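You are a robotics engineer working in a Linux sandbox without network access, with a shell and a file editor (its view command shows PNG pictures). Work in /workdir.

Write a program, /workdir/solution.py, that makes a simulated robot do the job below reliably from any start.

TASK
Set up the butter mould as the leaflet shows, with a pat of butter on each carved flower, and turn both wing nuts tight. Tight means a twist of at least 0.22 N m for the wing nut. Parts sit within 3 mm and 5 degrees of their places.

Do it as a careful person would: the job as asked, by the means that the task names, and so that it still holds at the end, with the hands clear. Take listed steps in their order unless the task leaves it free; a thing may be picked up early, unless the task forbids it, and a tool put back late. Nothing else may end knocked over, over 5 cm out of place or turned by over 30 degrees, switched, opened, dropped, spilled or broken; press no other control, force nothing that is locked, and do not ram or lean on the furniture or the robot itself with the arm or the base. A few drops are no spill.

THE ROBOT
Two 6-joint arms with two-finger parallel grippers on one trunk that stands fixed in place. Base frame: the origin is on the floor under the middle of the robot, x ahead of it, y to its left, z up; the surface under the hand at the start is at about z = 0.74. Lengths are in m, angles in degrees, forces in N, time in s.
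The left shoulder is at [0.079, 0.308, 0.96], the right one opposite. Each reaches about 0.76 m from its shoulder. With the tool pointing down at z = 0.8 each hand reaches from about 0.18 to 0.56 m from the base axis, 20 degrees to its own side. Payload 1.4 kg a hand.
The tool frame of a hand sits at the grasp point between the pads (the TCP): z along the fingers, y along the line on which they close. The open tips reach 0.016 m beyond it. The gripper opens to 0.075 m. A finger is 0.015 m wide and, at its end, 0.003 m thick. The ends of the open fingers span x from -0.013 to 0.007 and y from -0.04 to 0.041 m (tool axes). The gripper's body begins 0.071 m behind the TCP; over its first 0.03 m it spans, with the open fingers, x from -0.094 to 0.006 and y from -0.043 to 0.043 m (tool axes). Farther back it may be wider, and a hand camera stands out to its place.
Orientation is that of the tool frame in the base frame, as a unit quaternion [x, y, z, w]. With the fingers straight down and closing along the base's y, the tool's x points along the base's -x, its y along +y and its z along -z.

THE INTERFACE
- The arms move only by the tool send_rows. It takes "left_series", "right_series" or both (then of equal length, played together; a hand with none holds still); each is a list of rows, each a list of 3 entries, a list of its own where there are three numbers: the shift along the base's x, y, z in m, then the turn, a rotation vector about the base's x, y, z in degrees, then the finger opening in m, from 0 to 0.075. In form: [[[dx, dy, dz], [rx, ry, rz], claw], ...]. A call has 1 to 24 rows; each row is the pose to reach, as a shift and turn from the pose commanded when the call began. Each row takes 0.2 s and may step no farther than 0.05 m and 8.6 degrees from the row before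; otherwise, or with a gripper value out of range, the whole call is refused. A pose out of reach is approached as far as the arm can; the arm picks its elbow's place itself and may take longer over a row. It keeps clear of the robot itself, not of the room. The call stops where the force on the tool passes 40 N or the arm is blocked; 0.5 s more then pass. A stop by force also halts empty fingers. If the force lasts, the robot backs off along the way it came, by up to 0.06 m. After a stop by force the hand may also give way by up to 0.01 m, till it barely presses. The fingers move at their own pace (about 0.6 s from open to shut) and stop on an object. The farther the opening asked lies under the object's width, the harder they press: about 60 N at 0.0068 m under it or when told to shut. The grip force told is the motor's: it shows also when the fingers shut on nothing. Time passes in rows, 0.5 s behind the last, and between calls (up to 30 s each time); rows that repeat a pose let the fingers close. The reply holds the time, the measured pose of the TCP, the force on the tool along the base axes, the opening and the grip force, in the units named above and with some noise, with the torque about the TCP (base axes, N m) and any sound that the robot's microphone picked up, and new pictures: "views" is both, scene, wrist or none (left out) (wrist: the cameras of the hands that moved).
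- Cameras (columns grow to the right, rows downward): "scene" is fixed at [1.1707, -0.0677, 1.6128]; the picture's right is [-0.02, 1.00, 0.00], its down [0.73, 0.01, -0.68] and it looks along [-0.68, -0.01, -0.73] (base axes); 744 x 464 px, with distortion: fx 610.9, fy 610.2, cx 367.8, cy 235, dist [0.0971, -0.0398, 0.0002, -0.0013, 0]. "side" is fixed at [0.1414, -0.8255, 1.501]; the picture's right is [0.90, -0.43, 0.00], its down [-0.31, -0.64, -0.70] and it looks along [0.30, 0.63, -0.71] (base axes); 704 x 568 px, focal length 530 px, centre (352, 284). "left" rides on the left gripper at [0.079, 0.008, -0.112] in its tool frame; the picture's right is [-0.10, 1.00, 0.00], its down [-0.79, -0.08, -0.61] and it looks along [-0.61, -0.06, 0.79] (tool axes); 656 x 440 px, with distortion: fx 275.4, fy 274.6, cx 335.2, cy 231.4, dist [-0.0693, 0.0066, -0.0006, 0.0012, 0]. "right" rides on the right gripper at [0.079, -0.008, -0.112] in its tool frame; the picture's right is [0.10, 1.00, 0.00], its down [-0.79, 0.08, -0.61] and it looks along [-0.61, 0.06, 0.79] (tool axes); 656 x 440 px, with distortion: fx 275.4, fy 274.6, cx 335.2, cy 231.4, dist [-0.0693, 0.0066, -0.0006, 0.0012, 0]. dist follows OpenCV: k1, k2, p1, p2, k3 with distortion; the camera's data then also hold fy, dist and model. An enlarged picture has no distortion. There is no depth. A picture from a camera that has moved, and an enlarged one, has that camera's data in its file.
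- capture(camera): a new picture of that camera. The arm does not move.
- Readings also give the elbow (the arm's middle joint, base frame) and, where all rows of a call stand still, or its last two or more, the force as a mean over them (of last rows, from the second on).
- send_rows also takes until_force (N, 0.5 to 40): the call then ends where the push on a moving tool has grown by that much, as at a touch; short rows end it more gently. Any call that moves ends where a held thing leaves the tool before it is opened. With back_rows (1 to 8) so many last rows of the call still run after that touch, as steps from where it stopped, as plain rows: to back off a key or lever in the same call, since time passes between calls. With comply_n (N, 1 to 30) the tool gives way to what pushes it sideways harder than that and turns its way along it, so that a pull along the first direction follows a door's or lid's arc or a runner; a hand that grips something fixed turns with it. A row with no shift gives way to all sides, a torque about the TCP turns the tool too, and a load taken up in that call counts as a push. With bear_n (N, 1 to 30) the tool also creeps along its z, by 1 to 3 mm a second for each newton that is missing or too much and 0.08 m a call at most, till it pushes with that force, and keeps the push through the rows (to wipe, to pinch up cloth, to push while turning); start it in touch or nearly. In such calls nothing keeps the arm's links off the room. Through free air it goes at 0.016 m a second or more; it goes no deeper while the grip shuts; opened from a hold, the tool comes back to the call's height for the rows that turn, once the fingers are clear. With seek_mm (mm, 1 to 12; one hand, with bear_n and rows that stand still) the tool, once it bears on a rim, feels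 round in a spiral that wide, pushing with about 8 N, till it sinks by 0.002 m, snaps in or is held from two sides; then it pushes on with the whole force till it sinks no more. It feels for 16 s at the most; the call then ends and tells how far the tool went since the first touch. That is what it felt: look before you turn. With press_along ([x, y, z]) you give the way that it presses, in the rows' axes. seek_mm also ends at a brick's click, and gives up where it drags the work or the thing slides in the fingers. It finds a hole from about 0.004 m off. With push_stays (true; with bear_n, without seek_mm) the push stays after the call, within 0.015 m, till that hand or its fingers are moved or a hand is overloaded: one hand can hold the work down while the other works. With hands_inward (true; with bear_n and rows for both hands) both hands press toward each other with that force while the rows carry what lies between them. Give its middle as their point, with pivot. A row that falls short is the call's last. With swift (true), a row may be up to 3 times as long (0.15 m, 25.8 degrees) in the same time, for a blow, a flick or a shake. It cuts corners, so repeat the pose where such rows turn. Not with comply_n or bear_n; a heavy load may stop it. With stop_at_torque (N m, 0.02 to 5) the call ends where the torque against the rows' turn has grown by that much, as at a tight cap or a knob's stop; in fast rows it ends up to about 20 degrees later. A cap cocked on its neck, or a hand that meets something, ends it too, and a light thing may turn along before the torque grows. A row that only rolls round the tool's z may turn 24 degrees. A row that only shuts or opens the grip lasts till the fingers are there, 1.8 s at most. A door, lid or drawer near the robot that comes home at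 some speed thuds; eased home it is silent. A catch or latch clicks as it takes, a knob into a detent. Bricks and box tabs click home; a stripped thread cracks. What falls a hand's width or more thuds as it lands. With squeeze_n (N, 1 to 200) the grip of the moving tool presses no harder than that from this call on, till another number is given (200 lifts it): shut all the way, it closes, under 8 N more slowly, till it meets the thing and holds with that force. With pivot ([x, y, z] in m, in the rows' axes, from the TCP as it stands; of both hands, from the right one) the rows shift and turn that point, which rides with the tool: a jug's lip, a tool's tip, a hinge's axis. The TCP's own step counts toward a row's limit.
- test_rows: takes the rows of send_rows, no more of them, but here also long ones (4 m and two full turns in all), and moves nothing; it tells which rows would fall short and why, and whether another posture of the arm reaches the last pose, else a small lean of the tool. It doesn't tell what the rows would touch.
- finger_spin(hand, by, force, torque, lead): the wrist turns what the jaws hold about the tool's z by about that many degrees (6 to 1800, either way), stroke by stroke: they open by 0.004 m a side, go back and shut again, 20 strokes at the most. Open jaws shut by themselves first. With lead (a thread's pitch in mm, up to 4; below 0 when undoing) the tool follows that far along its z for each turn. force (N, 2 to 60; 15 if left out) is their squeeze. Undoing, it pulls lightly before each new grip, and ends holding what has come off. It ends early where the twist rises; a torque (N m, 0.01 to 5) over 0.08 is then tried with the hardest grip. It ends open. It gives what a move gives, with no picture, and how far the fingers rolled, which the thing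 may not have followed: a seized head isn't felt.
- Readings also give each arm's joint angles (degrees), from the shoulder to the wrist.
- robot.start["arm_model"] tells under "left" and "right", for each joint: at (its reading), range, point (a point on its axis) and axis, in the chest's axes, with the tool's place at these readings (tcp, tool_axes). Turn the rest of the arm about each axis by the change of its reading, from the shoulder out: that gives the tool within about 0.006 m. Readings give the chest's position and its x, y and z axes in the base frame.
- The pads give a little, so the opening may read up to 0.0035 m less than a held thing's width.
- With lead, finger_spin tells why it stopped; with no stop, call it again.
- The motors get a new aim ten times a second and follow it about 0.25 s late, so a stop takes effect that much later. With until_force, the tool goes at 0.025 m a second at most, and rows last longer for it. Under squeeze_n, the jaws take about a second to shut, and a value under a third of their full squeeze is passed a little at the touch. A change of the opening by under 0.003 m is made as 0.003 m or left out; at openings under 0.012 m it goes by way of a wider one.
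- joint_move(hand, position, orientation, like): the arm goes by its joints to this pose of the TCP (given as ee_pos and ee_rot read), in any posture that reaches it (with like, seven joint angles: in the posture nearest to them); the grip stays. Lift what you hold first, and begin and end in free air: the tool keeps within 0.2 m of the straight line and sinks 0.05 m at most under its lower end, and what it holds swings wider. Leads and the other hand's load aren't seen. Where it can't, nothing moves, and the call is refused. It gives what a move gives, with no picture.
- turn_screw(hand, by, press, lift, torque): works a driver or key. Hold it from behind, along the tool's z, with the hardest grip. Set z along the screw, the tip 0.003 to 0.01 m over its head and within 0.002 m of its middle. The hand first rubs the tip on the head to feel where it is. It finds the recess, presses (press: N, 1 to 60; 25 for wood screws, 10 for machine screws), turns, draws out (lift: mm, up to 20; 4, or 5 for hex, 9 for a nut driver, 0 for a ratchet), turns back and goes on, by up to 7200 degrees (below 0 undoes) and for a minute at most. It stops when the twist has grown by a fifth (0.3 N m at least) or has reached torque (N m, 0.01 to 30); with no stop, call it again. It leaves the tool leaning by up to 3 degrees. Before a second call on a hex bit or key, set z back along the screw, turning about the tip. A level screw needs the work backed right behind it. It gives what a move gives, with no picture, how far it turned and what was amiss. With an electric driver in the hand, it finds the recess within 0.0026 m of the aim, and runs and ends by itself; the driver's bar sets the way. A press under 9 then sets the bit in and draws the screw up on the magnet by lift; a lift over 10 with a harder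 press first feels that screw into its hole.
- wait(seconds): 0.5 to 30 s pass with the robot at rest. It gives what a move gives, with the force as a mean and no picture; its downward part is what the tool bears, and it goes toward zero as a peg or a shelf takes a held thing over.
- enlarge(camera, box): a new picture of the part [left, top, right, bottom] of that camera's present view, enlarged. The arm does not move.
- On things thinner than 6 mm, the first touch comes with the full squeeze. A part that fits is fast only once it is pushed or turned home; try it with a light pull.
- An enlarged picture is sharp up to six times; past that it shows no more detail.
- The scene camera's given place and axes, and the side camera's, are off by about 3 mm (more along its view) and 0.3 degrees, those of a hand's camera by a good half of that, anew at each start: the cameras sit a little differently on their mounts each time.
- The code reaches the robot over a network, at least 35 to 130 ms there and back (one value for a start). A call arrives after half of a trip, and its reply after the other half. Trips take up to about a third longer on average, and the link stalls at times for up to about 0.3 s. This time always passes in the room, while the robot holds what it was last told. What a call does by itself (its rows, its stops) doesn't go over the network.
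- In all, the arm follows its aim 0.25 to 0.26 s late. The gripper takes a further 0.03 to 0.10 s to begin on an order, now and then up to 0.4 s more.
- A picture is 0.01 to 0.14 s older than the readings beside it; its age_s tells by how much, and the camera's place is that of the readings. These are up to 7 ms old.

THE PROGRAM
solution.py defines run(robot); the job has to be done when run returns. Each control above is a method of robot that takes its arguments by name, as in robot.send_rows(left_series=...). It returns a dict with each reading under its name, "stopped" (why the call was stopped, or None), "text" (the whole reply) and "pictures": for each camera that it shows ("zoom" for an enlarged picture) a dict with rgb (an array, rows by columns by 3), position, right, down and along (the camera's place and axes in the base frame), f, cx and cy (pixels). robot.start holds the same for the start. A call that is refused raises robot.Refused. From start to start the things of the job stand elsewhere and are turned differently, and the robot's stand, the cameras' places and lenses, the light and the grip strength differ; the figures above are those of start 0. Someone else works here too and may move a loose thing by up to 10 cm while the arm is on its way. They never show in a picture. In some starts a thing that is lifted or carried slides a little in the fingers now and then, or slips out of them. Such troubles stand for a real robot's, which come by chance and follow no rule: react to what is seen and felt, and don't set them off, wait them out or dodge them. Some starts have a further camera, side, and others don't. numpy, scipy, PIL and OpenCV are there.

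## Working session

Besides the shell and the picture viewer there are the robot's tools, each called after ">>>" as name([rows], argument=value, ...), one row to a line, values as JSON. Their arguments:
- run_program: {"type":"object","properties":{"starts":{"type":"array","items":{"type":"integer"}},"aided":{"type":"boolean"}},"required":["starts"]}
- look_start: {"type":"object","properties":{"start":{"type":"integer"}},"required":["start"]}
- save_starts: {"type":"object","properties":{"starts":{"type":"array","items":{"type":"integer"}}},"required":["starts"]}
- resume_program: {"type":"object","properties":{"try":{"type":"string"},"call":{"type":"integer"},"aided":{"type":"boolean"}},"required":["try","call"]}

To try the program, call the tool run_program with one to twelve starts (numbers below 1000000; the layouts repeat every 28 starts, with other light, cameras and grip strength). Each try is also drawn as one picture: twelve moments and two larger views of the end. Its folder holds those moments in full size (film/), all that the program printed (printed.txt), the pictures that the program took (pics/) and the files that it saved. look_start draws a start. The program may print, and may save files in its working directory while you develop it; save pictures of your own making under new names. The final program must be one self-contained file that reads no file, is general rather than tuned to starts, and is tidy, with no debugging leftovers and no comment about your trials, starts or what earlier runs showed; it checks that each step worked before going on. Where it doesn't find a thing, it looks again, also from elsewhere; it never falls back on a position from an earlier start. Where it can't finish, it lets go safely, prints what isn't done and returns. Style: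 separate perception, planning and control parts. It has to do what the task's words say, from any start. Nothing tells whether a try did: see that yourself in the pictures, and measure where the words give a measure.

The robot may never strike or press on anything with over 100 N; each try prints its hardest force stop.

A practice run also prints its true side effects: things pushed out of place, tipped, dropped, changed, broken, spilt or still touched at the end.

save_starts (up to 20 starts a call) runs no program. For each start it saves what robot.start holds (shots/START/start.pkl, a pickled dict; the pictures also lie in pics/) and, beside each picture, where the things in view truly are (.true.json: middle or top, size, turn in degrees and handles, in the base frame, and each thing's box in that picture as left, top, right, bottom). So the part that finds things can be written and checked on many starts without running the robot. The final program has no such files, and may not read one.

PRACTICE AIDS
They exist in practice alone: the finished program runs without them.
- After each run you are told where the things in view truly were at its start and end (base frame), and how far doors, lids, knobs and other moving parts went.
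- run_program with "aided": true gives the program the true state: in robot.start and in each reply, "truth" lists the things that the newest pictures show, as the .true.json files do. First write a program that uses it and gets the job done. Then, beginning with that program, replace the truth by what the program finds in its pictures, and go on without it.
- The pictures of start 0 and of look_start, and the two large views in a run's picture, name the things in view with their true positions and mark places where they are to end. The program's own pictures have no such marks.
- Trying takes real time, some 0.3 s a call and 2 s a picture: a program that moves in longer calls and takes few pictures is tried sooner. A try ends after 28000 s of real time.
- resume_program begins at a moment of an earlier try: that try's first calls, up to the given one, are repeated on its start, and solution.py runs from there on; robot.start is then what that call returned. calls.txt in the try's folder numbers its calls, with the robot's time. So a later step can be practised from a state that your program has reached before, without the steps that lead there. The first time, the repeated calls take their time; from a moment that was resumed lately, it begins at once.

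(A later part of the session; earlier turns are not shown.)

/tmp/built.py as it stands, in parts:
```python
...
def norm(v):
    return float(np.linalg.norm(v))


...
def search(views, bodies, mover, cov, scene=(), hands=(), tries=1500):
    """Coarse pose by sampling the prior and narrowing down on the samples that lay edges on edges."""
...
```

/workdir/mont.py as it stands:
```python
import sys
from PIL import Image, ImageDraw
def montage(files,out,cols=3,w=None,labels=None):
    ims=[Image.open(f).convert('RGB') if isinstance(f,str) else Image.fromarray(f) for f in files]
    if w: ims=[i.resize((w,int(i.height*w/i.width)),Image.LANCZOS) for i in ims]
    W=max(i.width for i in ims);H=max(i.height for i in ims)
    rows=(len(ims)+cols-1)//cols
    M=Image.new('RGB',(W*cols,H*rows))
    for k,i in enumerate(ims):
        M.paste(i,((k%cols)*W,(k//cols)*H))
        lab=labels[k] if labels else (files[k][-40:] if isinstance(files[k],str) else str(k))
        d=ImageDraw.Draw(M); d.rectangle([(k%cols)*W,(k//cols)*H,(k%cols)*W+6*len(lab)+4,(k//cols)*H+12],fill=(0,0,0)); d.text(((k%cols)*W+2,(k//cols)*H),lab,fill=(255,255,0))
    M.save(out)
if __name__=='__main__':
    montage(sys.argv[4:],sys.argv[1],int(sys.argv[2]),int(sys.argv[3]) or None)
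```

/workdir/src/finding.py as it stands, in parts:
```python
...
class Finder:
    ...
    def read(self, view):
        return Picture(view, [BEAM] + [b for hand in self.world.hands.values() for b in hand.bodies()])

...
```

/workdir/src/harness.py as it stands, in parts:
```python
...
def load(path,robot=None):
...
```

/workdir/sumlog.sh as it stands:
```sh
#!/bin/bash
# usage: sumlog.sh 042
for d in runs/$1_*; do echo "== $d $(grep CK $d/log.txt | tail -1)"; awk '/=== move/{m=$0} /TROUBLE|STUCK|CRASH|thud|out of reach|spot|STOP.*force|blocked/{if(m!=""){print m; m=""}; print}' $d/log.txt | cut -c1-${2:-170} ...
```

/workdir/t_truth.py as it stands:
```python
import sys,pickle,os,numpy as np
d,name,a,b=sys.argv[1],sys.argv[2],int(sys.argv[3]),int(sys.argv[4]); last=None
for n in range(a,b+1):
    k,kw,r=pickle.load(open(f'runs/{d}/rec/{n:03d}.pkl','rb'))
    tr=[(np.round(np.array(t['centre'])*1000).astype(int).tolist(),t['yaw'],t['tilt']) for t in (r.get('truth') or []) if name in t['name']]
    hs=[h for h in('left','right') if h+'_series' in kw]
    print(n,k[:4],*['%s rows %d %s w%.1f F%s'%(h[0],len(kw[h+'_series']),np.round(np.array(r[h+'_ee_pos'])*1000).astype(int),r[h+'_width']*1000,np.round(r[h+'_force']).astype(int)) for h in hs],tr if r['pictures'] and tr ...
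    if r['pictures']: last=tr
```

```bash
cd /workdir; ./sumlog.sh 063 220; sed -n '/=== move butter/,$p' runs/063_start4/log.txt | cut -c1-220; python t_truth.py 063_start4 'butter pat' 176 200 | cut -c1-200; ls runs/063_start4/ov | tail -22 | xargs
```

```text
== runs/063_start19 CK 487 2553s real 130s cpu
== runs/063_start34 CK 508 2604s real 137s cpu
[21 71s] === move wing nut left cost 11.6 lean 30 w 46 [335.9 145.3 749.1] -> [520.0 440.0 749.0] False 
[29] TROUBLE the part has left the fingers
[32 92s] spot wing nut was [337.0 144.1 749.0] ('q 0.98 share 1.00', '[335.3 160.3 754.0]', 178, 123) [([0.29, 0.046, 0.749], 113.0, 90), ([0.348, 0.168, 0.748], 177.0, 122)]
== runs/063_start36 CK 471 2496s real 139s cpu
== runs/063_start4 STUCK there is no way to fetch a butter pat
[181 457s] === move butter pat left cost 0.8 lean 20 w 44 [302.2 -111.9 747.8] -> [434.3 -4.8 798.8] True 
[195] TROUBLE the part has left the fingers
[198 488s] spot butter pat was [434.5 -8.2 740.0] ('q 0.47 share 0.51', '[428.3 16.7 798.3]', 79, 46) [([0.302, -0.029, 0.762], 1.0, 0), ([0.434, -0.007, 0.807], -83.0, 38)]
[200 497s] spot butter pat was [434.5 -8.2 740.0] ('q 0.21 share 0.34', '[445.1 -11.9 775.9]', -105, 0) [([0.302, -0.029, 0.762], 1.0, 0), ([0.434, -0.007, 0.807], -83.0, 38)]
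[201 502s] spot butter pat was [434.5 -8.2 740.0] ('q 0.91 share 0.98', '[445.3 -16.0 840.6]', -111, 107) [([0.302, -0.029, 0.762], 1.0, 0), ([0.434, -0.007, 0.807], -83.0, 38)]
STUCK there is no way to fetch a butter pat
[181 457s] === move butter pat left cost 0.8 lean 20 w 44 [302.2 -111.9 747.8] -> [434.3 -4.8 798.8] True 
[186 467s] grasp miss [-0.2 1.0 -1.1] [0.3 -0.2 -0.0]
[187 469s] width 42.7 44.0
[190 477s] align [-1.2 0.3 45.6] [-0.2 0.2 -0.0]
[191 477s] glance butte 0.71/118 base 0.94/264 | bad: []
[192 478s] align [-1.0 -0.5 39.8] [-0.2 -0.0 0.0]
[194 482s] glance butte 0.74/84 base 0.95/283 | bad: []
[194 482s] down [-0.6 1.4 32.1] [0.1 4.1 0.0] entry 38 cmd 31 F [0.1 -0.9 0.4] off [0.0 0.0 0.0] T z67 t6
  [195] STOP stopped in row 3 (left hand): the held thing left the tool; the commanded pose is now the measured one
  [195] > stopped in row 3 (left hand): the held thing left the tool; the commanded pose is now the measured one
[195] TROUBLE the part has left the fingers
CK 195 1004s real 82s cpu
Trouble: the part has left the fingers
[198 488s] spot butter pat was [434.5 -8.2 740.0] ('q 0.47 share 0.51', '[428.3 16.7 798.3]', 79, 46) [([0.302, -0.029, 0.762], 1.0, 0), ([0.434, -0.007, 0.807], -83.0, 38)]
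[200 497s] spot butter pat was [434.5 -8.2 740.0] ('q 0.21 share 0.34', '[445.1 -11.9 775.9]', -105, 0) [([0.302, -0.029, 0.762], 1.0, 0), ([0.434, -0.007, 0.807], -83.0, 38)]
[201 502s] spot butter pat was [434.5 -8.2 740.0] ('q 0.91 share 0.98', '[445.3 -16.0 840.6]', -111, 107) [([0.302, -0.029, 0.762], 1.0, 0), ([0.434, -0.007, 0.807], -83.0, 38)]
CK 201 1035s real 89s cpu
CK 201 1040s real 94s cpu
STUCK there is no way to fetch a butter pat
Not done: butter pat, butter pat, pressing block, pressing block, press bar, wing nut, wing nut
176 send l rows 2 [416 104 869] w9.1 F[ 0  0 -1] [([302, -29, 762], 1.0, 0), ([304, -115, 762], 1.0, 0)]
177 send l rows 9 [416 104 858] w9.1 F[0 0 0] 
178 send l rows 10 [416 104 830] w9.1 F[0 0 0] 
179 send l rows 5 [416 105 814] w9.1 F[-4  1  3] 
180 send l rows 2 [416 104 813] w17.1 F[0 0 1] 
181 send l rows 7 [417 105 864] w17.1 F[0 1 0] 
182 send l rows 13 [ 295 -118  838] w61.2 F[0 0 0] 
183 send l rows 4 [ 298 -117  803] w61.2 F[0 0 1] 
184 send l rows 4 [ 298 -116  783] w61.2 F[ 2 -5 -1] 
185 send l rows 2 [ 298 -117  784] w61.2 F[ 0 -1  0] 
186 send l rows 2 [ 297 -117  785] w61.2 F[-1  0 -1] 
187 send l rows 1 [ 298 -117  787] w42.7 F[0 2 0] 
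188 send l rows 5 [ 298 -114  814] w42.7 F[ 0  0 -1] [([302, -29, 762], 1.0, 0), ([302, -111, 789], 1.0, 1)]
189 send l rows 18 [437  -9 875] w42.7 F[ 0  0 -1] [([302, -29, 762], 1.0, 0), ([438, -6, 852], -83.0, 3)]
190 send l rows 3 [435 -10 860] w42.7 F[-1  0  1] [([302, -29, 762], 1.0, 0), ([436, -7, 838], -83.0, 2)]
191 enla 
192 send l rows 2 [434 -10 855] w42.7 F[ 1 -1  0] [([302, -29, 762], 1.0, 0), ([435, -7, 832], -83.0, 2)]
193 send l rows 9 [436 -12 847] w42.7 F[ 0 -1  0] [([302, -29, 762], 1.0, 0), ([436, -8, 825], -83.0, 6)]
194 enla 
195 send l rows 3 [435 -12 840] w41.3 F[1 0 1] [([302, -29, 762], 1.0, 0), ([434, -7, 807], -83.0, 38)]
196 send l rows 2 [437 -13 843] w53.2 F[-1  0 -1] 
197 send l rows 7 [438 -12 884] w53.2 F[ 1  0 -1] 
198 enla 
199 send l rows 17 [259 459 981] w53.2 F[0 0 1] 
200 send r rows 15 [383 -53 897] w74.9 F[ 0 -1 -1] 
172.jpg 173.jpg 174.jpg 175.jpg 176.jpg 177.jpg 178.jpg 179.jpg 181.jpg 182.jpg 183.jpg 184.jpg 188.jpg 189.jpg 190.jpg 191.jpg 192.jpg 193.jpg 194.jpg 198.jpg 200.jpg 201.jpg
```

```bash
cd /workdir; python mont.py /tmp/a.png 3 640 runs/063_start4/ov/{191,192,193,194,198,201}.jpg; python - <<'EOF'
import pickle
for n in range(187,197):
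    k,kw,r=pickle.load(open(f'/workdir/runs/063_start4/rec/{n}.pkl','rb'))
    if 'left_width' in r: print(n,r['left_width'],r['left_grasp_force'],r['left_force'],[ (t['foot_top_z'],t['tilt']) for t in r.get('truth',[]) if t['name']=='butter pat'][-1:])
EOF
```

```text
187 0.0427 2.7 [-0.4, 1.7, -0.3] [([0.748, 0.776], 0)]
188 0.0427 3.0 [-0.4, -0.1, -1.2] [([0.774, 0.803], 1)]
189 0.0427 2.9 [0.0, -0.2, -0.6] [([0.836, 0.868], 3)]
190 0.0427 3.0 [-0.6, -0.3, 1.0] [([0.822, 0.853], 2)]
192 0.0427 2.9 [1.0, -0.6, -0.5] [([0.817, 0.848], 2)]
193 0.0427 2.4 [0.1, -0.9, 0.4] [([0.807, 0.842], 6)]
195 0.0413 0.3 [1.2, 0.0, 1.2] [([0.776, 0.837], 38)]
196 0.0532 0.0 [-1.3, -0.3, -0.7] [([0.776, 0.837], 38)]
```

View /tmp/a.png

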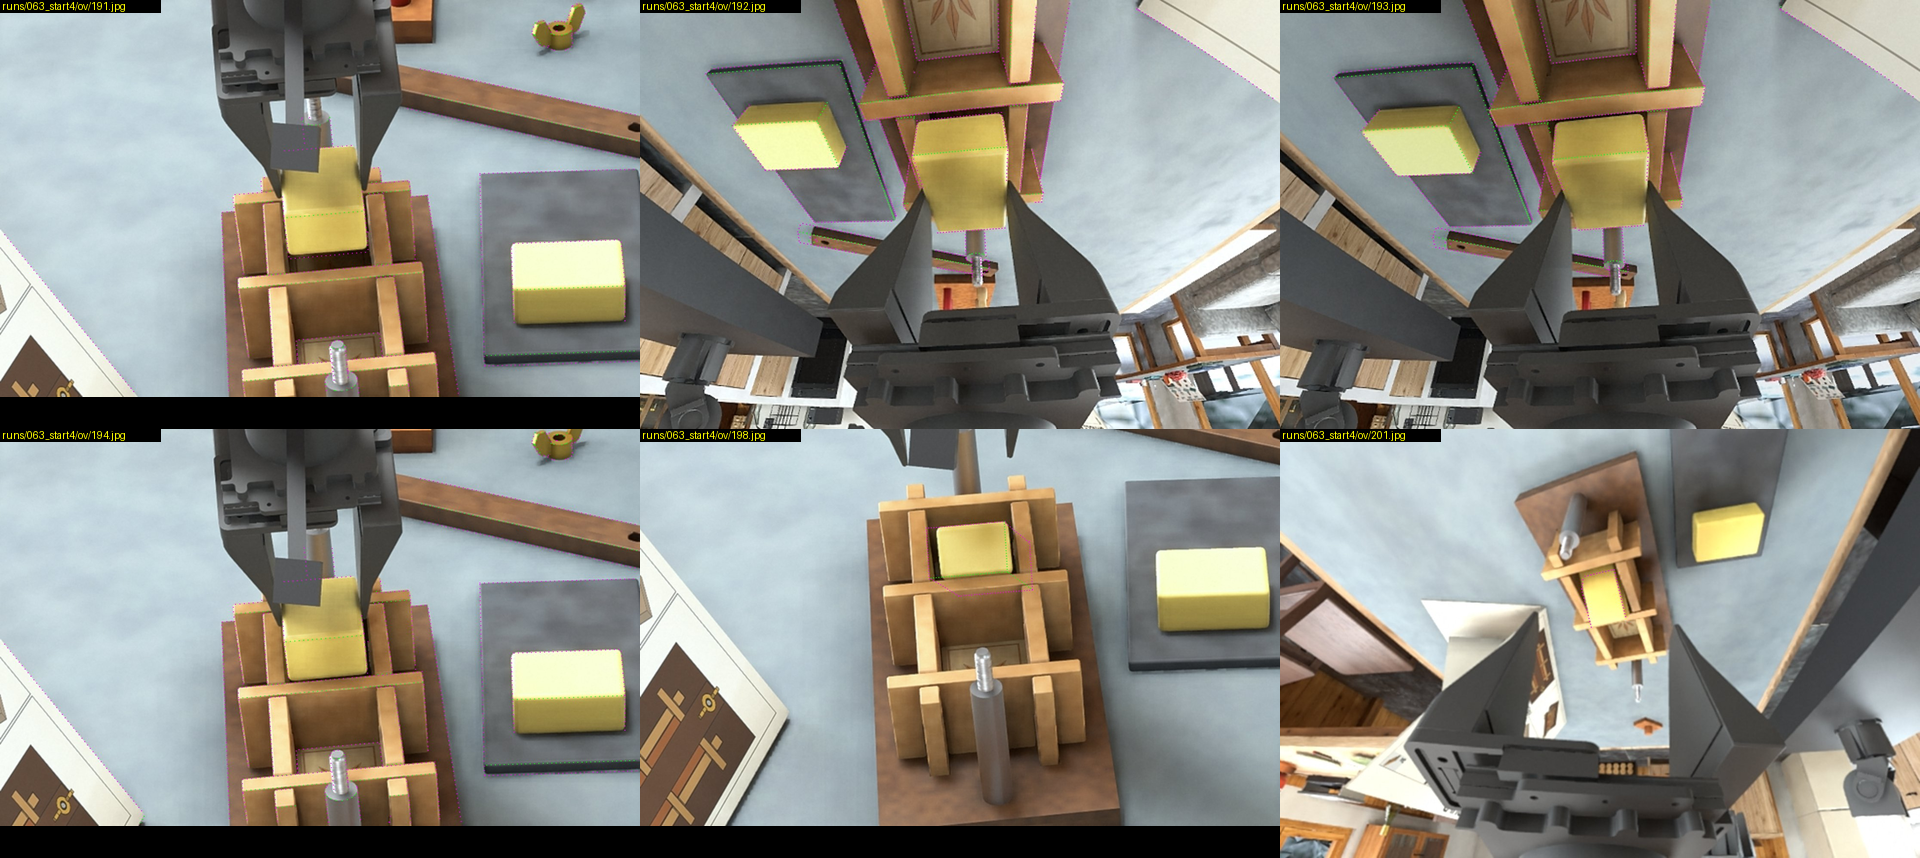

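```bash
cd /workdir; sed -n '/^\[235 .*=== move butter/,/=== move pressing/p' runs/061_start18/log.txt | cut -c1-180; cat > t_pat.py <<'EOF'
import pickle,sys,re,glob,os
import numpy as np
for d in sys.argv[1:]:
    L=open(d+'/log.txt').read().split('\n'); mv=[(int(l[1:l.index(' ')]),l) for l in L if '=== move' in l]
    for (a,l),(b,_) in zip(mv,mv[1:]+[(mv[-1][0]+15,'')]):
        if 'move butter' not in l: continue
        h='left' if ' left ' in l else 'right'; goal=np.array([float(x) for x in re.search(r'-> \[(.*?)\]',l)[1].split()])/1000
        out=[]
        for n in range(a+6,b+1):
            try: k,kw,r=pickle.load(open(f'{d}/rec/{n:03d}.pkl','rb'))
            except FileNotFoundError: break
            if k!='send_rows': continue
            T=[t for t in r.get('truth',[]) if t['name']=='butter pat' and np.linalg.norm(np.array(t['centre'])[:2]-goal[:2])<.025]
            if T: t=T[0]; out.append('%d/%d t%d f%.0f'%(round(t['foot_top_z'][0]*1000-776),round(t['foot_top_z'][1]*1000-804),t['tilt'],r[h+'_force'][2]))
        print(d[5:],l.split('cost')[1][4:18],'|'.join(out))
EOF
python t_pat.py runs/0{39,42,59,61,62,63}_* 2>&1 | cut -c1-200
```

```text
[235 607s] === move butter pat right cost 0.4 lean 30 w 44 [452.8 -274.1 747.5] -> [377.4 122.3 799.4] True 
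[238 616s] grasp miss [0.4 0.0 1.1] [-0.2 0.2 -0.1]
[239 618s] width 42.9 44.0
[240 620s] look r butte 0.53/103 | bad: ['butte']
[242 626s] look r butte 0.77/97 base 0.95/128 | bad: ['leafl']
[243 628s] look r butte 0.80/95 base 0.96/134 | bad: ['leafl']
[244 629s] look r butte 0.78/95 base 0.97/126 | bad: ['leafl']
[244 629s] align [0.0 1.1 45.2] [0.2 -0.3 -0.1]
[245 629s] glance butte 0.10/185 base 0.94/247 | bad: ['butte']
[246 632s] look r butte 0.81/96 base 0.95/136 | bad: ['leafl']
[246 632s] align [1.0 -0.7 40.5] [-0.0 -0.0 -0.0]
[247 635s] look r butte 0.83/63 base 0.96/145 | bad: ['leafl']
[248 635s] glance butte 0.12/90 base 0.95/326 | bad: ['butte']
[248 635s] down [1.3 1.0 30.4] [0.1 4.0 0.1] entry 38 cmd 31 F [0.4 0.6 0.3] off [0.0 0.0 0.0] T z70 t5
[249 638s] look r butte 0.94/61 base 0.84/135 | bad: ['leafl']
[249 638s] down [6.1 0.8 29.4] [-0.5 4.1 0.5] entry 0 cmd 0 F [1.4 2.3 0.7] off [0.0 0.0 0.0] T z69 t5
[251 642s] look r butte 0.82/38 base 0.97/137 | bad: ['leafl']
[251 642s] placed [-0.4 0.0 -1.1] [-0.2 0.1 0.2]
    truth [0.367, 0.128, 0.805] 89.0 33 [0.776, 0.834] est [377.1 121.3 789.3] 88.4
CK 251 1325s real 158s cpu
[251 642s] === move pressing block right cost 0.1 lean 20 w 20 [355.7 -463.6 740.9] -> [374.7 43.8 804.4] True 
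039_start0  lean 10 w 44  59/62 t2 f-0|48/51 t2 f0|41/43 t1 f0|29/31 t1 f0|22/24 t2 f0|0/0 t0 f1|0/0 t0 f-2
039_start0  lean 10 w 44  59/61 t3 f-0|45/48 t2 f0|43/46 t2 f-0|43/46 t2 f-1|43/46 t2 f-1|31/34 t2 f-1|22/25 t2 f-1|0/0 t0 f-1|0/0 t0 f-1
039_start11  lean 10 w 44  57/60 t2 f0|50/52 t2 f-0|42/44 t2 f-1|32/34 t1 f-1|24/25 t1 f-1|0/0 t0 f-1|0/0 t0 f-1
039_start11  lean 30 w 44  56/57 t1 f-1|44/45 t1 f-1|41/42 t1 f-1|30/31 t0 f0|24/25 t0 f-0|0/0 t0 f-0|0/0 t0 f-0
039_start17  lean 10 w 44  58/61 t3 f0|48/50 t2 f-0|41/43 t2 f-1|30/32 t2 f-0|21/24 t2 f-1|0/0 t0 f-0|0/0 t0 f-1
039_start17  lean 20 w 44  57/60 t3 f-1|43/46 t2 f-0|44/47 t2 f0|34/37 t2 f-0|25/27 t2 f-0|0/0 t0 f-0|0/0 t0 f-0
039_start5  lean 10 w 44  60/62 t2 f-1|48/50 t2 f0|40/42 t1 f0|30/32 t2 f1|22/24 t2 f1|0/0 t0 f1|0/0 t0 f-0
039_start5  lean 20 w 44  58/60 t2 f-1|47/50 t2 f-0|43/45 t2 f0|33/38 t5 f1|20/38 t16 f0|20/38 t16 f0|0/30 t33 f0|0/30 t33 f-0
042_start13  lean 20 w 44  53/54 t1 f-0|47/49 t1 f0|38/41 t2 f-1|30/32 t2 f0|23/26 t3 f-0|0/0 t0 f0|0/0 t0 f-0
042_start13  lean 30 w 44  56/58 t1 f-1|46/47 t1 f-1|41/42 t1 f0|30/32 t2 f-0|22/24 t2 f-1|0/0 t0 f-0|0/0 t0 f-0
042_start16  lean 10 w 44  59/62 t2 f-0|49/51 t2 f0|41/43 t2 f-1|30/32 t2 f-0|22/24 t2 f-0|0/0 t0 f-0|0/0 t0 f-0
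042_start16  lean 10 w 44  59/61 t2 f-1|48/51 t2 f-1|40/41 t1 f-0|33/34 t1 f-0|24/25 t1 f-1|0/0 t0 f-0|0/0 t0 f-0
042_start4  lean 10 w 44  62/64 t2 f-1|47/50 t2 f-0|42/44 t2 f-0|32/33 t1 f0|23/24 t1 f0|0/0 t0 f-0|0/0 t0 f-1
042_start4  lean 10 w 44  64/65 t1 f-1|51/53 t1 f-0|42/44 t2 f0|32/34 t2 f0|25/26 t1 f-0|0/0 t0 f0|0/0 t0 f-1
059_start18  lean 20 w 44  58/62 t3 f0|47/50 t2 f0|43/44 t1 f0|31/33 t1 f-0|23/25 t1 f0|0/0 t0 f0|0/0 t0 f-0
059_start18  lean 30 w 44  54/55 t1 f-1|45/47 t1 f-1|39/41 t1 f0|29/31 t1 f-0|23/25 t1 f0|0/0 t0 f0|0/0 t0 f-0
061_start13  lean 20 w 44  57/57 t1 f0|46/47 t1 f-1|39/40 t0 f0|32/32 t0 f-0|23/25 t1 f-1|0/0 t0 f-0|0/0 t0 f-2
061_start13  lean 30 w 44  56/56 t0 f-1|45/46 t1 f-0|39/40 t1 f-1|31/32 t1 f-0|23/25 t2 f0|0/0 t0 f0|0/0 t0 f-1
061_start18  lean 20 w 44  56/60 t3 f-0|48/50 t2 f-1|41/42 t1 f0|31/32 t1 f0|21/24 t2 f-1|0/0 t0 f1|0/0 t0 f0
061_start18  lean 30 w 44  59/65 t5 f-1|49/55 t5 f0|49/55 t4 f-0|45/51 t5 f-0|34/40 t5 f0|33/39 t5 f1|0/30 t33 f1|0/30 t33 f-2
061_start19  lean 10 w 44  58/61 t2 f-0|49/51 t2 f-0|42/44 t2 f0|31/33 t2 f-1|23/25 t2 f0|0/0 t0 f-0|0/0 t0 f-1
061_start19  lean 20 w 64  58/60 t2 f0|42/44 t2 f-1|42/44 t3 f-1|35/38 t5 f1|31/34 t3 f-0|23/26 t3 f0|0/0 t0 f0|0/0 t0 f-0
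061_start4  lean 10 w 44  60/62 t2 f-0|47/49 t2 f-0|41/44 t2 f-0|31/33 t2 f-1|24/25 t1 f-1|0/0 t0 f-0|0/0 t0 f-1
061_start4  lean 10 w 44  62/64 t2 f-1|50/52 t2 f0|44/46 t2 f0|35/38 t3 f3|27/38 t10 f2|0/35 t41 f0|0/35 t41 f0
062_start29  lean 20 w 44  57/60 t2 f1|56/59 t3 f-0|48/51 t3 f0|40/42 t2 f-1|31/33 t2 f-0|24/25 t1 f-0|0/0 t0 f0|0/0 t0 f-1|0/0 t0 f-1|0/0 t0 f-0
062_start29  lean 40 w 64  52/53 t1 f-1|41/43 t1 f-1|43/45 t2 f-1|32/34 t2 f0|22/24 t2 f-1|0/0 t0 f0|0/0 t0 f-0
062_start30  lean 10 w 44  58/60 t2 f0|49/51 t2 f0|40/42 t2 f-1|31/33 t2 f1|24/25 t1 f0|0/0 t0 f-0|0/0 t0 f-0|0/0 t0 f-0|0/0 t0 f-0
062_start30  lean 20 w 44  57/60 t3 f-1|47/49 t2 f0|42/42 t0 f-1|41/41 t1 f-2|31/32 t0 f-1|23/25 t2 f1|0/0 t0 f-0|0/0 t0 f-0|0/0 t0 f-1|0/0 t0 f-0
062_start40  lean 10 w 44  57/58 t1 f-0|48/50 t2 f-1|44/46 t2 f-0|31/33 t2 f-1|23/25 t2 f-0|0/0 t0 f0|0/0 t0 f-1
062_start40  lean 40 w 64  84/85 t1 f0|55/56 t1 f0|45/46 t2 f-1|43/44 t2 f-0|32/34 t2 f-0|24/26 t2 f-1|0/0 t0 f0|0/0 t0 f-1
062_start43  lean 10 w 44  60/62 t1 f-0|48/51 t2 f0|41/44 t2 f0|30/33 t2 f-0|24/26 t1 f-2|0/0 t0 f-1|0/0 t0 f0|0/0 t0 f0|0/0 t0 f-1
062_start43  lean 20 w 44  62/64 t2 f-0|44/48 t3 f-1|39/43 t3 f-0|38/41 t3 f-0|30/33 t3 f-0|21/24 t2 f-0|0/0 t0 f0|0/0 t0 f-1
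063_start19  lean 10 w 44  61/63 t2 f-1|47/50 t2 f-1|40/43 t2 f-0|29/31 t2 f-0|21/23 t2 f-0|0/0 t0 f-1|0/0 t0 f-1|0/0 t0 f0|0/0 t0 f0
063_start19  lean 20 w 64  55/56 t1 f0|42/43 t2 f-1|40/42 t2 f-1|27/30 t3 f-1|21/23 t3 f-0|0/0 t0 f0|0/0 t0 f-0
063_start34  lean 20 w 44  58/59 t1 f-0|49/50 t1 f1|41/43 t1 f-1|42/42 t0 f-1|31/32 t0 f-1|24/25 t1 f-0|0/0 t0 f-0|0/0 t0 f0
063_start34  lean 30 w 44  51/53 t2 f-1|42/43 t1 f-0|42/43 t1 f-0|38/39 t1 f-0|40/42 t1 f0|31/33 t1 f-0|23/25 t1 f1|0/0 t0 f-0|0/0 t0 f-1
063_start36  lean 10 w 44  58/61 t3 f0|47/49 t2 f-1|44/47 t2 f-0|32/34 t2 f-0|24/27 t2 f-0|0/0 t0 f0|0/0 t0 f-0
063_start36  lean 20 w 44  58/61 t3 f-0|47/48 t1 f1|40/42 t1 f-1|43/44 t1 f-1|31/32 t1 f-0|19/43 t23 f0|19/43 t23 f-0|31/38 t5 f1|31/33 t1 f-0|24/25 t1 f1|0/0 t0 f1|0/0 t0 f-0
063_start4  lean 20 w 44  60/64 t3 f-1|46/49 t2 f1|41/44 t2 f-0|31/38 t6 f0|0/33 t38 f1|0/33 t38 f-1
```

```bash
cd /workdir; for d in 062_start43 063_start36; do awk '/=== move butter/{p=1} /=== move pressing/{p=0} p' runs/$d/log.txt | grep -E "move|align|down|glance|TROUBLE" | cut -c1-150; done
```

```text
[229 585s] === move butter pat right cost 0.0 lean 10 w 44 [399.5 -314.4 747.4] -> [374.0 -20.4 799.3] True 
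[240 609s] align [0.9 1.0 47.5] [0.2 -0.0 -0.1]
[242 611s] align [0.7 0.2 42.1] [0.0 -0.3 0.1]
[244 614s] down [1.0 -0.7 30.1] [0.1 0.6 -0.0] entry 38 cmd 31 F [0.2 0.8 -0.4] off [0.0 0.0 0.0] T z66 t2
[246 617s] down [1.5 -0.3 23.1] [-0.2 -0.0 0.4] entry 0 cmd 0 F [1.2 0.5 -1.8] off [0.0 0.0 0.0] T z60 t1
[249 621s] glance butte 0.22/28 base 0.99/421 | bad: ['butte']
[249 621s] glance butte 0.00/0 base 0.99/421 | bad: []
[251 629s] === move butter pat right cost 0.1 lean 20 w 44 [388.4 -228.5 747.7] -> [367.3 57.2 799.2] True 
[259 650s] align [-0.7 2.8 44.1] [0.7 0.5 -0.2]
[260 650s] glance butte 0.48/123 base 0.98/446 | bad: ['butte']
[262 656s] align [0.9 1.3 40.1] [-0.2 -0.3 0.1]
[264 658s] down [0.1 0.4 31.7] [-0.1 -0.4 -0.3] entry 38 cmd 31 F [-1.3 0.5 -0.3] off [0.0 0.0 0.0] T z65 t3
[266 661s] down [-0.6 0.6 23.5] [0.1 -0.1 -0.4] entry 0 cmd 0 F [-1.5 -0.2 -0.2] off [0.0 0.0 0.0] T z57 t2
[188 447s] === move butter pat right cost 0.0 lean 10 w 44 [382.5 -230.6 747.2] -> [352.7 -20.9 799.4] True 
[199 471s] align [-2.0 -1.4 46.0] [0.2 -0.3 -0.1]
[200 471s] glance butte 0.76/101 base 0.81/114 | bad: ['carve', 'press', 'cross']
[201 473s] align [-0.4 -0.8 43.5] [-0.1 -0.4 -0.3]
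[203 476s] glance butte 0.68/32 base 0.77/128 | bad: ['press', 'cross', 'cross']
[203 476s] down [1.4 1.8 30.9] [0.1 -0.2 0.1] entry 38 cmd 31 F [0.1 0.4 -0.5] off [0.0 0.0 0.0] T z68 t2
[205 478s] glance butte 0.73/25 base 0.78/135 | bad: ['press', 'cross', 'cross']
[205 478s] down [2.1 1.7 23.5] [0.2 -0.3 0.1] entry 0 cmd 0 F [0.0 0.1 -0.4] off [0.0 0.0 0.0] T z60 t2
[208 482s] === move butter pat right cost 0.1 lean 20 w 44 [374.9 -316.6 747.2] -> [355.7 56.6 799.4] True 
[215 501s] align [-0.5 0.2 45.7] [-0.2 0.0 0.3]
[216 501s] glance butte 0.76/76 base 0.82/166 | bad: ['cross']
[218 505s] align [0.9 -1.3 42.6] [-0.2 -0.3 -0.0]
[220 508s] glance butte 0.53/27 base 0.84/179 | bad: ['butte', 'cross']
[220 508s] glance butte 0.72/40 base 0.84/179 | bad: ['cross']
[220 508s] down [-10.3 0.3 35.9] [1.0 24.5 -1.2] entry 38 cmd 31 F [0.2 0.7 -0.5] off [0.0 0.0 0.0] T z67 t1
[223 516s] glance butte 0.71/31 base 0.83/184 | bad: ['cross']
[223 516s] down [12.7 -1.7 31.1] [-0.4 -23.9 2.6] entry 38 cmd 31 F [0.4 -0.5 -0.1] off [4.0 -0.2 0.8] T z55 t23
[225 521s] glance butte 0.45/27 base 0.82/176 | bad: ['butte', 'cross']
[225 521s] glance butte 0.61/26 base 0.82/176 | bad: ['cross']
[225 521s] down [-2.6 -0.2 33.9] [-2.2 5.9 -1.4] entry 38 cmd 31 F [0.0 0.7 1.0] off [-4.0 1.0 -1.2] T z67 t5
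[227 526s] glance butte 0.72/32 base 0.84/179 | bad: ['cross']
[227 526s] down [-2.2 3.1 31.7] [0.2 1.4 0.1] entry 38 cmd 31 F [-0.4 -0.3 -0.4] off [-2.2 1.1 -0.1] T z67 t1
[229 528s] glance butte 0.74/24 base 0.84/184 | bad: ['cross']
[229 528s] down [-2.1 1.7 24.5] [0.3 0.5 0.0] entry 0 cmd 0 F [1.2 0.5 1.0] off [-2.2 1.1 -0.1] T z60 t1
```

```bash
cd /workdir; python mont.py /tmp/a.png 3 640 runs/063_start36/ov/{216,219,220}.jpg runs/062_start43/ov/{240,241,260}.jpg
```

```text
(no output)
```

View /tmp/a.png

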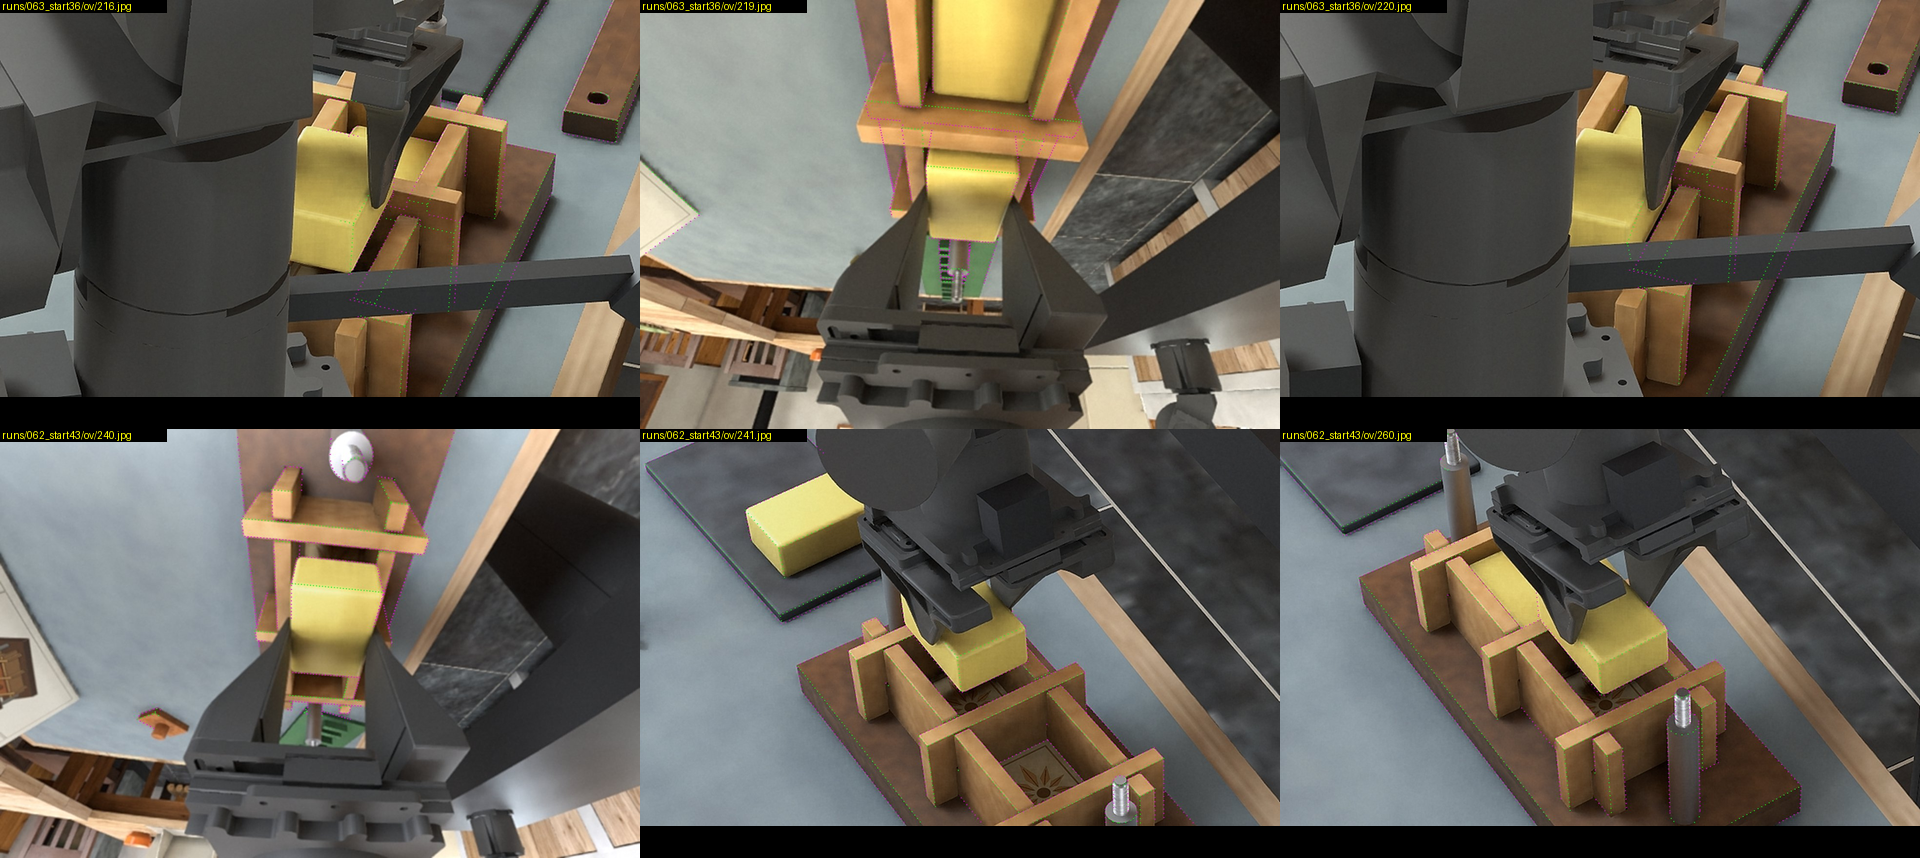

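```bash
cd /workdir; cat src/vision.py
```

```text
from shapes import *


class View:
    """A picture with its camera. `pose` takes camera axes (right, down, along) to the base frame."""

    def __init__(self, picture):
        self.rgb = np.asarray(picture["rgb"])
        self.height, self.width = self.rgb.shape[:2]
        axes = np.column_stack([picture["right"], picture["down"], picture["along"]])
        self.pose = pose(Rotation.from_matrix(axes).as_matrix(), picture["position"])
        self.focal = np.array([picture["f"], picture.get("fy") or picture["f"]])
        self.centre = np.array([picture["cx"], picture["cy"]]) - 0.5
        dist = picture.get("dist")
        self.dist = np.zeros(5) if dist is None else np.array(dist, float)
        self.smooth = cv2.GaussianBlur(self.rgb.astype(np.float32), (0, 0), 0.7)

    def project(self, pts):
        """Pixels, depths and normalised image points of base-frame points."""
        p = (np.asarray(pts) - self.pose[:3, 3]) @ self.pose[:3, :3]
        depth = p[..., 2]
        flat = np.clip(p[..., :2] / np.maximum(depth, 0.01)[..., None], -2, 2)
        x, y = flat[..., 0], flat[..., 1]
        k1, k2, p1, p2, k3 = self.dist
        r2 = x * x + y * y
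        gain = 1 + np.minimum(r2, 3) * (k1 + np.minimum(r2, 3) * (k2 + np.minimum(r2, 3) * k3))
        bent = np.stack([x * gain + 2 * p1 * x * y + p2 * (r2 + 2 * x * x),
                         y * gain + 2 * p2 * x * y + p1 * (r2 + 2 * y * y)], -1)
        return bent * self.focal + self.centre, depth, flat

    def rays(self, pixels):
        matrix = np.array([[self.focal[0], 0, self.centre[0]], [0, self.focal[1], self.centre[1]], [0, 0, 1]])
        flat = cv2.undistortPoints(np.asarray(pixels, float).reshape(-1, 1, 2), matrix, self.dist)[:, 0]
        return np.column_stack([flat, np.ones(len(flat))]) @ self.pose[:3, :3].T

    def on_level(self, pixels, z):
        rays, eye = self.rays(pixels), self.pose[:3, 3]
        return eye + rays * ((z - eye[2]) / np.minimum(rays[:, 2], -1e-3))[:, None]

    def inside(self, pixels, margin=0):
        return ((pixels >= margin) & (pixels <= np.array([self.width, self.height]) - 1 - margin)).all(-1)

    def colours(self, pixels, image=None):
        grid = np.asarray(pixels, np.float32)
        flat = grid.reshape(-1, 2)
        count = len(flat)
        flat = np.resize(flat, (-(-max(count, 1) // 512), 512, 2)) if count else np.zeros((1, 512, 2), np.float32)
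        image = self.smooth if image is None else image
        values = cv2.remap(image, flat, None, cv2.INTER_LINEAR, borderMode=cv2.BORDER_REPLICATE)
        return values.reshape(-1, *image.shape[2:])[:count].reshape(*grid.shape[:-1], *image.shape[2:])


class Body:
    def __init__(self, shape, where):
        self.shape, self.pose = shape, where


BEAM = Body(make_box("the robot's beam", 164, 436, 68, 0).done(), shift(0, 0, 0.79))


def hand_bodies(tool, opening):
    return [Body(PALM, tool)] + [Body(f, tool @ shift(0, way * opening / 2, 0)) for f, way in zip(FINGERS, (-1, 1))]


def hidden(eye, pts, bodies, grow=0.0):
    """Which of the points have one of the bodies between them and the eye."""
    out = np.zeros(len(pts), bool)
    ways = unit(pts - eye)
    for body in bodies:
        corners = apply(body.pose, body.shape.corners)
        middle = (corners.min(0) + corners.max(0)) / 2 - eye
        radius = np.linalg.norm(corners - eye - middle, axis=1).max() + grow
        near = np.flatnonzero(~out & (middle @ middle - (ways @ middle) ** 2 < radius ** 2))
        if not len(near):
            continue
        back = inv(body.pose)
        start = apply(back, eye)
        span = apply(back, pts[near]) - start
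        for planes, _ in body.shape.solids:
            gap = planes[:, :3] @ start + planes[:, 3] - grow
            rate = span @ planes[:, :3].T
            rate[np.abs(rate) < 1e-9] = 1e-9
            t = -gap / rate
            enter = np.where(rate < 0, t, 0).max(1)
            leave = np.where(rate > 0, t, 1).min(1)
            out[near[np.maximum(enter, 0) < np.minimum(leave, 1)]] = True
    return out


def edge_points(view, body, spacing):
    """Points along the edges that face the camera, in the body's frame: point, tangent, outward way, weight, rim."""
    eye = apply(inv(body.pose), view.pose[:3, 3])
    lines = body.shape.lines
    for x, radius, low, high, weight in body.shape.rods:
        to_eye = eye[:2] - [x, 0]
        if norm(to_eye) > radius * 1.2:
            for way in (-1, 1):
                a = math.atan2(to_eye[1], to_eye[0]) + way * math.acos(radius / norm(to_eye))
                px, py = x + radius * math.cos(a), radius * math.sin(a)
                faces = [f(a + b) for b in (-0.3, 0.3) for f in (math.cos, math.sin, lambda _: 0)]
                lines = np.vstack([lines, [px, py, low, px, py, high, *faces, 0, weight]])
    a, b = lines[:, 0:3], lines[:, 3:6]
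    far = np.maximum(np.linalg.norm((a + b) / 2 - eye, axis=1), 0.05)
    seen = np.linalg.norm(np.cross(b - a, unit((a + b) / 2 - eye)), axis=1) * view.focal[0] / far / spacing
    total = np.cumsum(seen + 1e-9)
    marks = np.arange(0.5, total[-1])
    which = np.searchsorted(total, marks)
    part = (total[which] - marks) / (seen[which] + 1e-9)
    lines = lines[which]
    pts = lines[:, 0:3] + (lines[:, 3:6] - lines[:, 0:3]) * part[:, None]
    tangent, face1, face2 = unit(lines[:, 3:6] - lines[:, 0:3]), lines[:, 6:9], lines[:, 9:12]
    sight = unit(eye - pts)
    facing = np.sort(np.column_stack([(face1 * sight).sum(1), (face2 * sight).sum(1)]), axis=1)
    rim = facing[:, 0] < 0
    outward = unit(face1 + face2)
    across = unit(np.cross(tangent, sight))
    across *= np.sign((across * outward).sum(1) + 1e-9)[:, None]
    inset = (face1 + face2) / (1 + (face1 * face2).sum(1))[:, None]
    pts = pts + lines[:, 12:13] * (np.where(rim[:, None], across, outward) - inset)
    keep = (facing[:, 1] > 0.03) & (rim | (facing[:, 0] > 0.12))
    lift = inset * (lines[:, 12:13] + 0.3 * MM)
    return dict(local=pts[keep], tangent=tangent[keep], across=across[keep], lift=lift[keep], weight=lines[keep, 13],
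                rim=rim[keep], line=which[keep], part=part[keep])


def visible_edges(view, body, scene, hands=(), spacing=5.0):
    """The body's edge points that this view shows, with their pixels and the pixel normals."""
    e = edge_points(view, body, spacing)
    pts = apply(body.pose, e["local"])
    pixel, depth, _ = view.project(pts)
    keep = view.inside(pixel, 3) & (depth > 0.03)
    eye = view.pose[:3, 3]
    lifted = apply(body.pose, e["local"] + e["lift"])
    keep[keep] = ~hidden(eye, lifted[keep], [body] + [b for b in scene if b is not body])
    keep[keep] = ~hidden(eye, lifted[keep], hands, 1.5 * MM)
    e = {k: v[keep] for k, v in e.items()}
    pts, pixel = pts[keep], pixel[keep]
    along = unit(view.project(pts + e["tangent"] @ body.pose[:3, :3].T * 0.2 * MM)[0] - pixel)
    normal = along[:, ::-1] * [1, -1]
    outward = view.project(pts + e["across"] @ body.pose[:3, :3].T * 0.2 * MM)[0] - pixel
    e.update(pixel=pixel, normal=normal * np.sign((normal * outward).sum(1) + 1e-12)[:, None])
    return e


CHANNELS = np.array([[0.33, 0.34, 0.33], [1.0, 0.0, -1.0], [0.5, -1.0, 0.5]], np.float32).T


def find_edges(view, e, reach):
    """Colour steps across each edge point: their offsets along the normal (px) and their strengths."""
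    steps = np.arange(-reach - 2, reach + 3, dtype=float)
    normal = e["normal"]
    grid = e["pixel"][:, None] + normal[:, None] * steps[:, None]
    side = normal[:, None, ::-1] * [1.3, -1.3]
    profile = (view.colours(grid) + view.colours(grid + side) + view.colours(grid - side)) @ CHANNELS / 3
    change = profile[:, 2:] - profile[:, :-2]
    size = np.linalg.norm(change, axis=2)
    before, here, after = size[:, :-2], size[:, 1:-1], size[:, 2:]
    peak = (here > before) & (here >= after)
    offset = steps[2:-2] + 0.5 * (before - after) / np.minimum(before - 2 * here + after, -1e-6) * peak
    strength = here / (profile[:, 2:-2, 0] + 30)
    strength = np.clip((strength - 0.025) / (strength + 0.12), 0, 1) * peak
    return offset, strength


def pull_rows(view, pts, normal, pivot):
    """How each point's pixel moves along its normal for a shift and a turn about the pivot."""
    _, depth, flat = view.project(pts)
    g = normal * view.focal / depth[:, None]
    g = np.column_stack([g, -(g * flat).sum(1)]) @ view.pose[:3, :3].T
    return np.hstack([g, np.cross(pts - pivot, g)])


def match(offset, strength, shifted, blur):
    """Soft choice among the steps near where the model now lies: residual (px) and trust."""
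    gap = offset - shifted[:, None]
    w = strength * np.exp(-0.5 * (gap / blur) ** 2)
    total = w.sum(1)
    return (w * gap).sum(1) / (total + 1e-9), total / (total + 0.08)


class Mover:
    """A view or a body whose pose is being adjusted, by a shift and a turn about a pivot."""

    def __init__(self, thing, pivot):
        self.thing, self.first, self.pivot = thing, thing.pose.copy(), np.array(pivot)
        self.state = np.zeros(6)
        self.sign = -1 if isinstance(thing, View) else 1

    def set(self, state):
        self.state = state
        self.thing.pose = pose(exp_rot(state[3:]), self.pivot + state[:3]) @ shift(*-self.pivot) @ self.first


def spread(shifts_mm, turns_deg, rot=np.eye(3)):
    """A 6 x 6 covariance from standard deviations along the axes of rot."""
    axes = np.kron(np.eye(2), rot)
    sigma = np.concatenate([np.broadcast_to(shifts_mm, 3) * MM, np.broadcast_to(turns_deg, 3) * DEG])
    return axes @ np.diag(sigma ** 2) @ axes.T


def edge_maps(view, radius):
    """For each of 8 directions, how near each pixel is to an edge of that direction (at half size)."""
    if not hasattr(view, "maps"):
        image = view.smooth @ CHANNELS
        gx, gy = (cv2.Sobel(image, cv2.CV_32F, a, 1 - a, ksize=3) / 4 for a in (1, 0))
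        xx, yy, xy = (gx * gx).sum(2), (gy * gy).sum(2), (gx * gy).sum(2)
        strength = np.sqrt(xx + yy) / (image[..., 0] + 30)
        strength = np.clip((strength - 0.04) / (strength + 0.15), 0, 1)
        angle = np.arctan2(2 * xy, xx - yy)
        pool = np.ones((2, 2), np.uint8)
        view.maps = {0: [cv2.dilate(strength * np.clip(2 * np.cos(angle - k * np.float32(np.pi / 4)) - 1, 0, 1),
                                    pool, anchor=(0, 0))[::2, ::2] for k in range(8)]}
    if radius not in view.maps:
        disc = cv2.getStructuringElement(cv2.MORPH_ELLIPSE, (2 * (radius // 3) + 1,) * 2)
        planes = [cv2.GaussianBlur(cv2.dilate(m, disc), (0, 0), radius / 4) for m in view.maps[0]]
        view.maps[radius] = np.stack([m - 0.6 * cv2.blur(m, (4 * radius + 9,) * 2) for m in planes])
    return view.maps[radius]


def search(views, bodies, mover, cov, scene=(), hands=(), tries=1500):
    """Coarse pose by sampling the prior and narrowing down on the samples that lay edges on edges."""
    sets = []
    for view in views:
        found = [(b, visible_edges(view, b, scene, hands, 5.0)) for b in bodies]
        pts = np.vstack([apply(b.pose, e["local"]) for b, e in found])
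        pick = np.linspace(0, len(pts) - 1, min(len(pts), 260)).astype(int)
        pixel, normal, weight = (np.concatenate([e[k] for _, e in found])[pick] for k in ("pixel", "normal", "weight"))
        rows = [pull_rows(view, pts[pick], np.tile(a, (len(pick), 1)), mover.pivot) * mover.sign for a in np.eye(2)]
        bins = np.round(np.arctan2(normal[:, 1], normal[:, 0]) * 8 / np.pi).astype(int) % 8
        sets.append((view, pixel, rows, bins, weight))
    count = sum(s[4].sum() for s in sets)
    if count < 6:
        return
    rng = np.random.default_rng(0)
    root = np.linalg.cholesky(cov + np.eye(6) * 1e-12)
    reach = max(np.sqrt(np.median(((r @ root) ** 2).sum(1))) for s in sets for r in s[2] if len(r))
    draws, width = rng.normal(size=(tries, 6)) * 1.2, 0.45
    draws[0] = 0
    while True:
        radius = next((r for r in (2, 4, 8) if r >= reach * width * 0.9), 14)
        steps, score = draws @ root.T, -0.004 * (draws ** 2).sum(1)
        for view, pixel, rows, bins, weight in sets:
            maps = edge_maps(view, radius)
            u, v = (np.clip((pixel[:, k] + steps @ rows[k].T + 0.5) / 2, 0, maps.shape[2 - k] - 1).astype(int)
                    for k in (0, 1))
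            score += maps[bins, v, u] @ weight / count
        best = draws[np.argsort(-score)[:30]]
        if reach * width < 1.0:
            break
        draws = np.vstack([best, np.repeat(best, 20, 0) + rng.normal(size=(600, 6)) * width])
        width *= 0.62
    mover.set(mover.state + root @ best[0])


def fit(views, bodies, movers, cov, scene=(), hands=(), blurs=(3.0, 1.6, 1.0), spacing=5.0):
    """Adjusts the movers till the bodies' edges lie on the pictures' edges. Returns the covariance that is left."""
    slot = {id(m.thing): (m, np.arange(6 * i, 6 * i + 6)) for i, m in enumerate(movers)}
    info = prior = np.linalg.inv(cov + np.eye(len(cov)) * 1e-12)
    for blur in blurs:
        sets = []
        for view in views:
            for body in bodies:
                e = visible_edges(view, body, scene, hands, spacing)
                if len(e["pixel"]):
                    sets.append((view, body, e, *find_edges(view, e, int(3 * blur) + 1)))
        for _ in range(4):
            info, pull = prior.copy(), -prior @ np.concatenate([m.state for m in movers])
            for view, body, e, offset, strength in sets:
                pts = apply(body.pose, e["local"])
                shifted = ((view.project(pts)[0] - e["pixel"]) * e["normal"]).sum(1)
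                residual, trust = match(offset, strength, shifted, blur)
                used = [slot[key] for key in (id(view), id(body)) if key in slot]
                rows = np.hstack([m.sign * pull_rows(view, pts, e["normal"], m.pivot + m.state[:3]) for m, _ in used])
                at = np.concatenate([columns for _, columns in used])
                w = trust * e["weight"] / (blur * 1.2) ** 2
                info[np.ix_(at, at)] += rows.T @ (rows * w[:, None])
                pull[at] += rows.T @ (w * residual)
            step = np.linalg.solve(info, pull)
            for m, columns in slot.values():
                m.set(m.state + step[columns])
    return np.linalg.inv(info)


def try_out(view, mover, cov, scene, hands, tries=40):
    """Fits a body from many poses drawn from its prior, and keeps the best. Unlike `search` it works close to the lens."""
    results = []
    for draw in [mover.state, *np.random.default_rng(0).multivariate_normal(mover.state, cov, tries)]:
        mover.set(draw)
        fit([view], [mover.thing], [mover], cov * 4, scene, hands, blurs=(5.0, 2.5, 1.3), spacing=7.0)
        share, count = support(view, mover.thing, scene, hands)
        results.append((share * min(count / 25, 1) - 0.004 * mover.state @ np.linalg.solve(cov, mover.state), mover.state))
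    mover.set(max(results, key=lambda row: row[0])[1])


def support(view, body, scene=(), hands=()):
    """The share of the body's visible outline that lies on an edge in the picture, and how many points that is of."""
    e = visible_edges(view, body, scene, hands, 3.0)
    weight = e["weight"] * np.where(e["rim"], 1, 0.3)
    if weight.sum() < 1:
        return 0.0, 0.0
    offset, strength = find_edges(view, e, 3)
    hit = np.minimum((strength * np.exp(-0.5 * (offset / 1.0) ** 2)).max(1) / 0.3, 1)
    return float(hit @ weight / weight.sum()), float(weight.sum())
```

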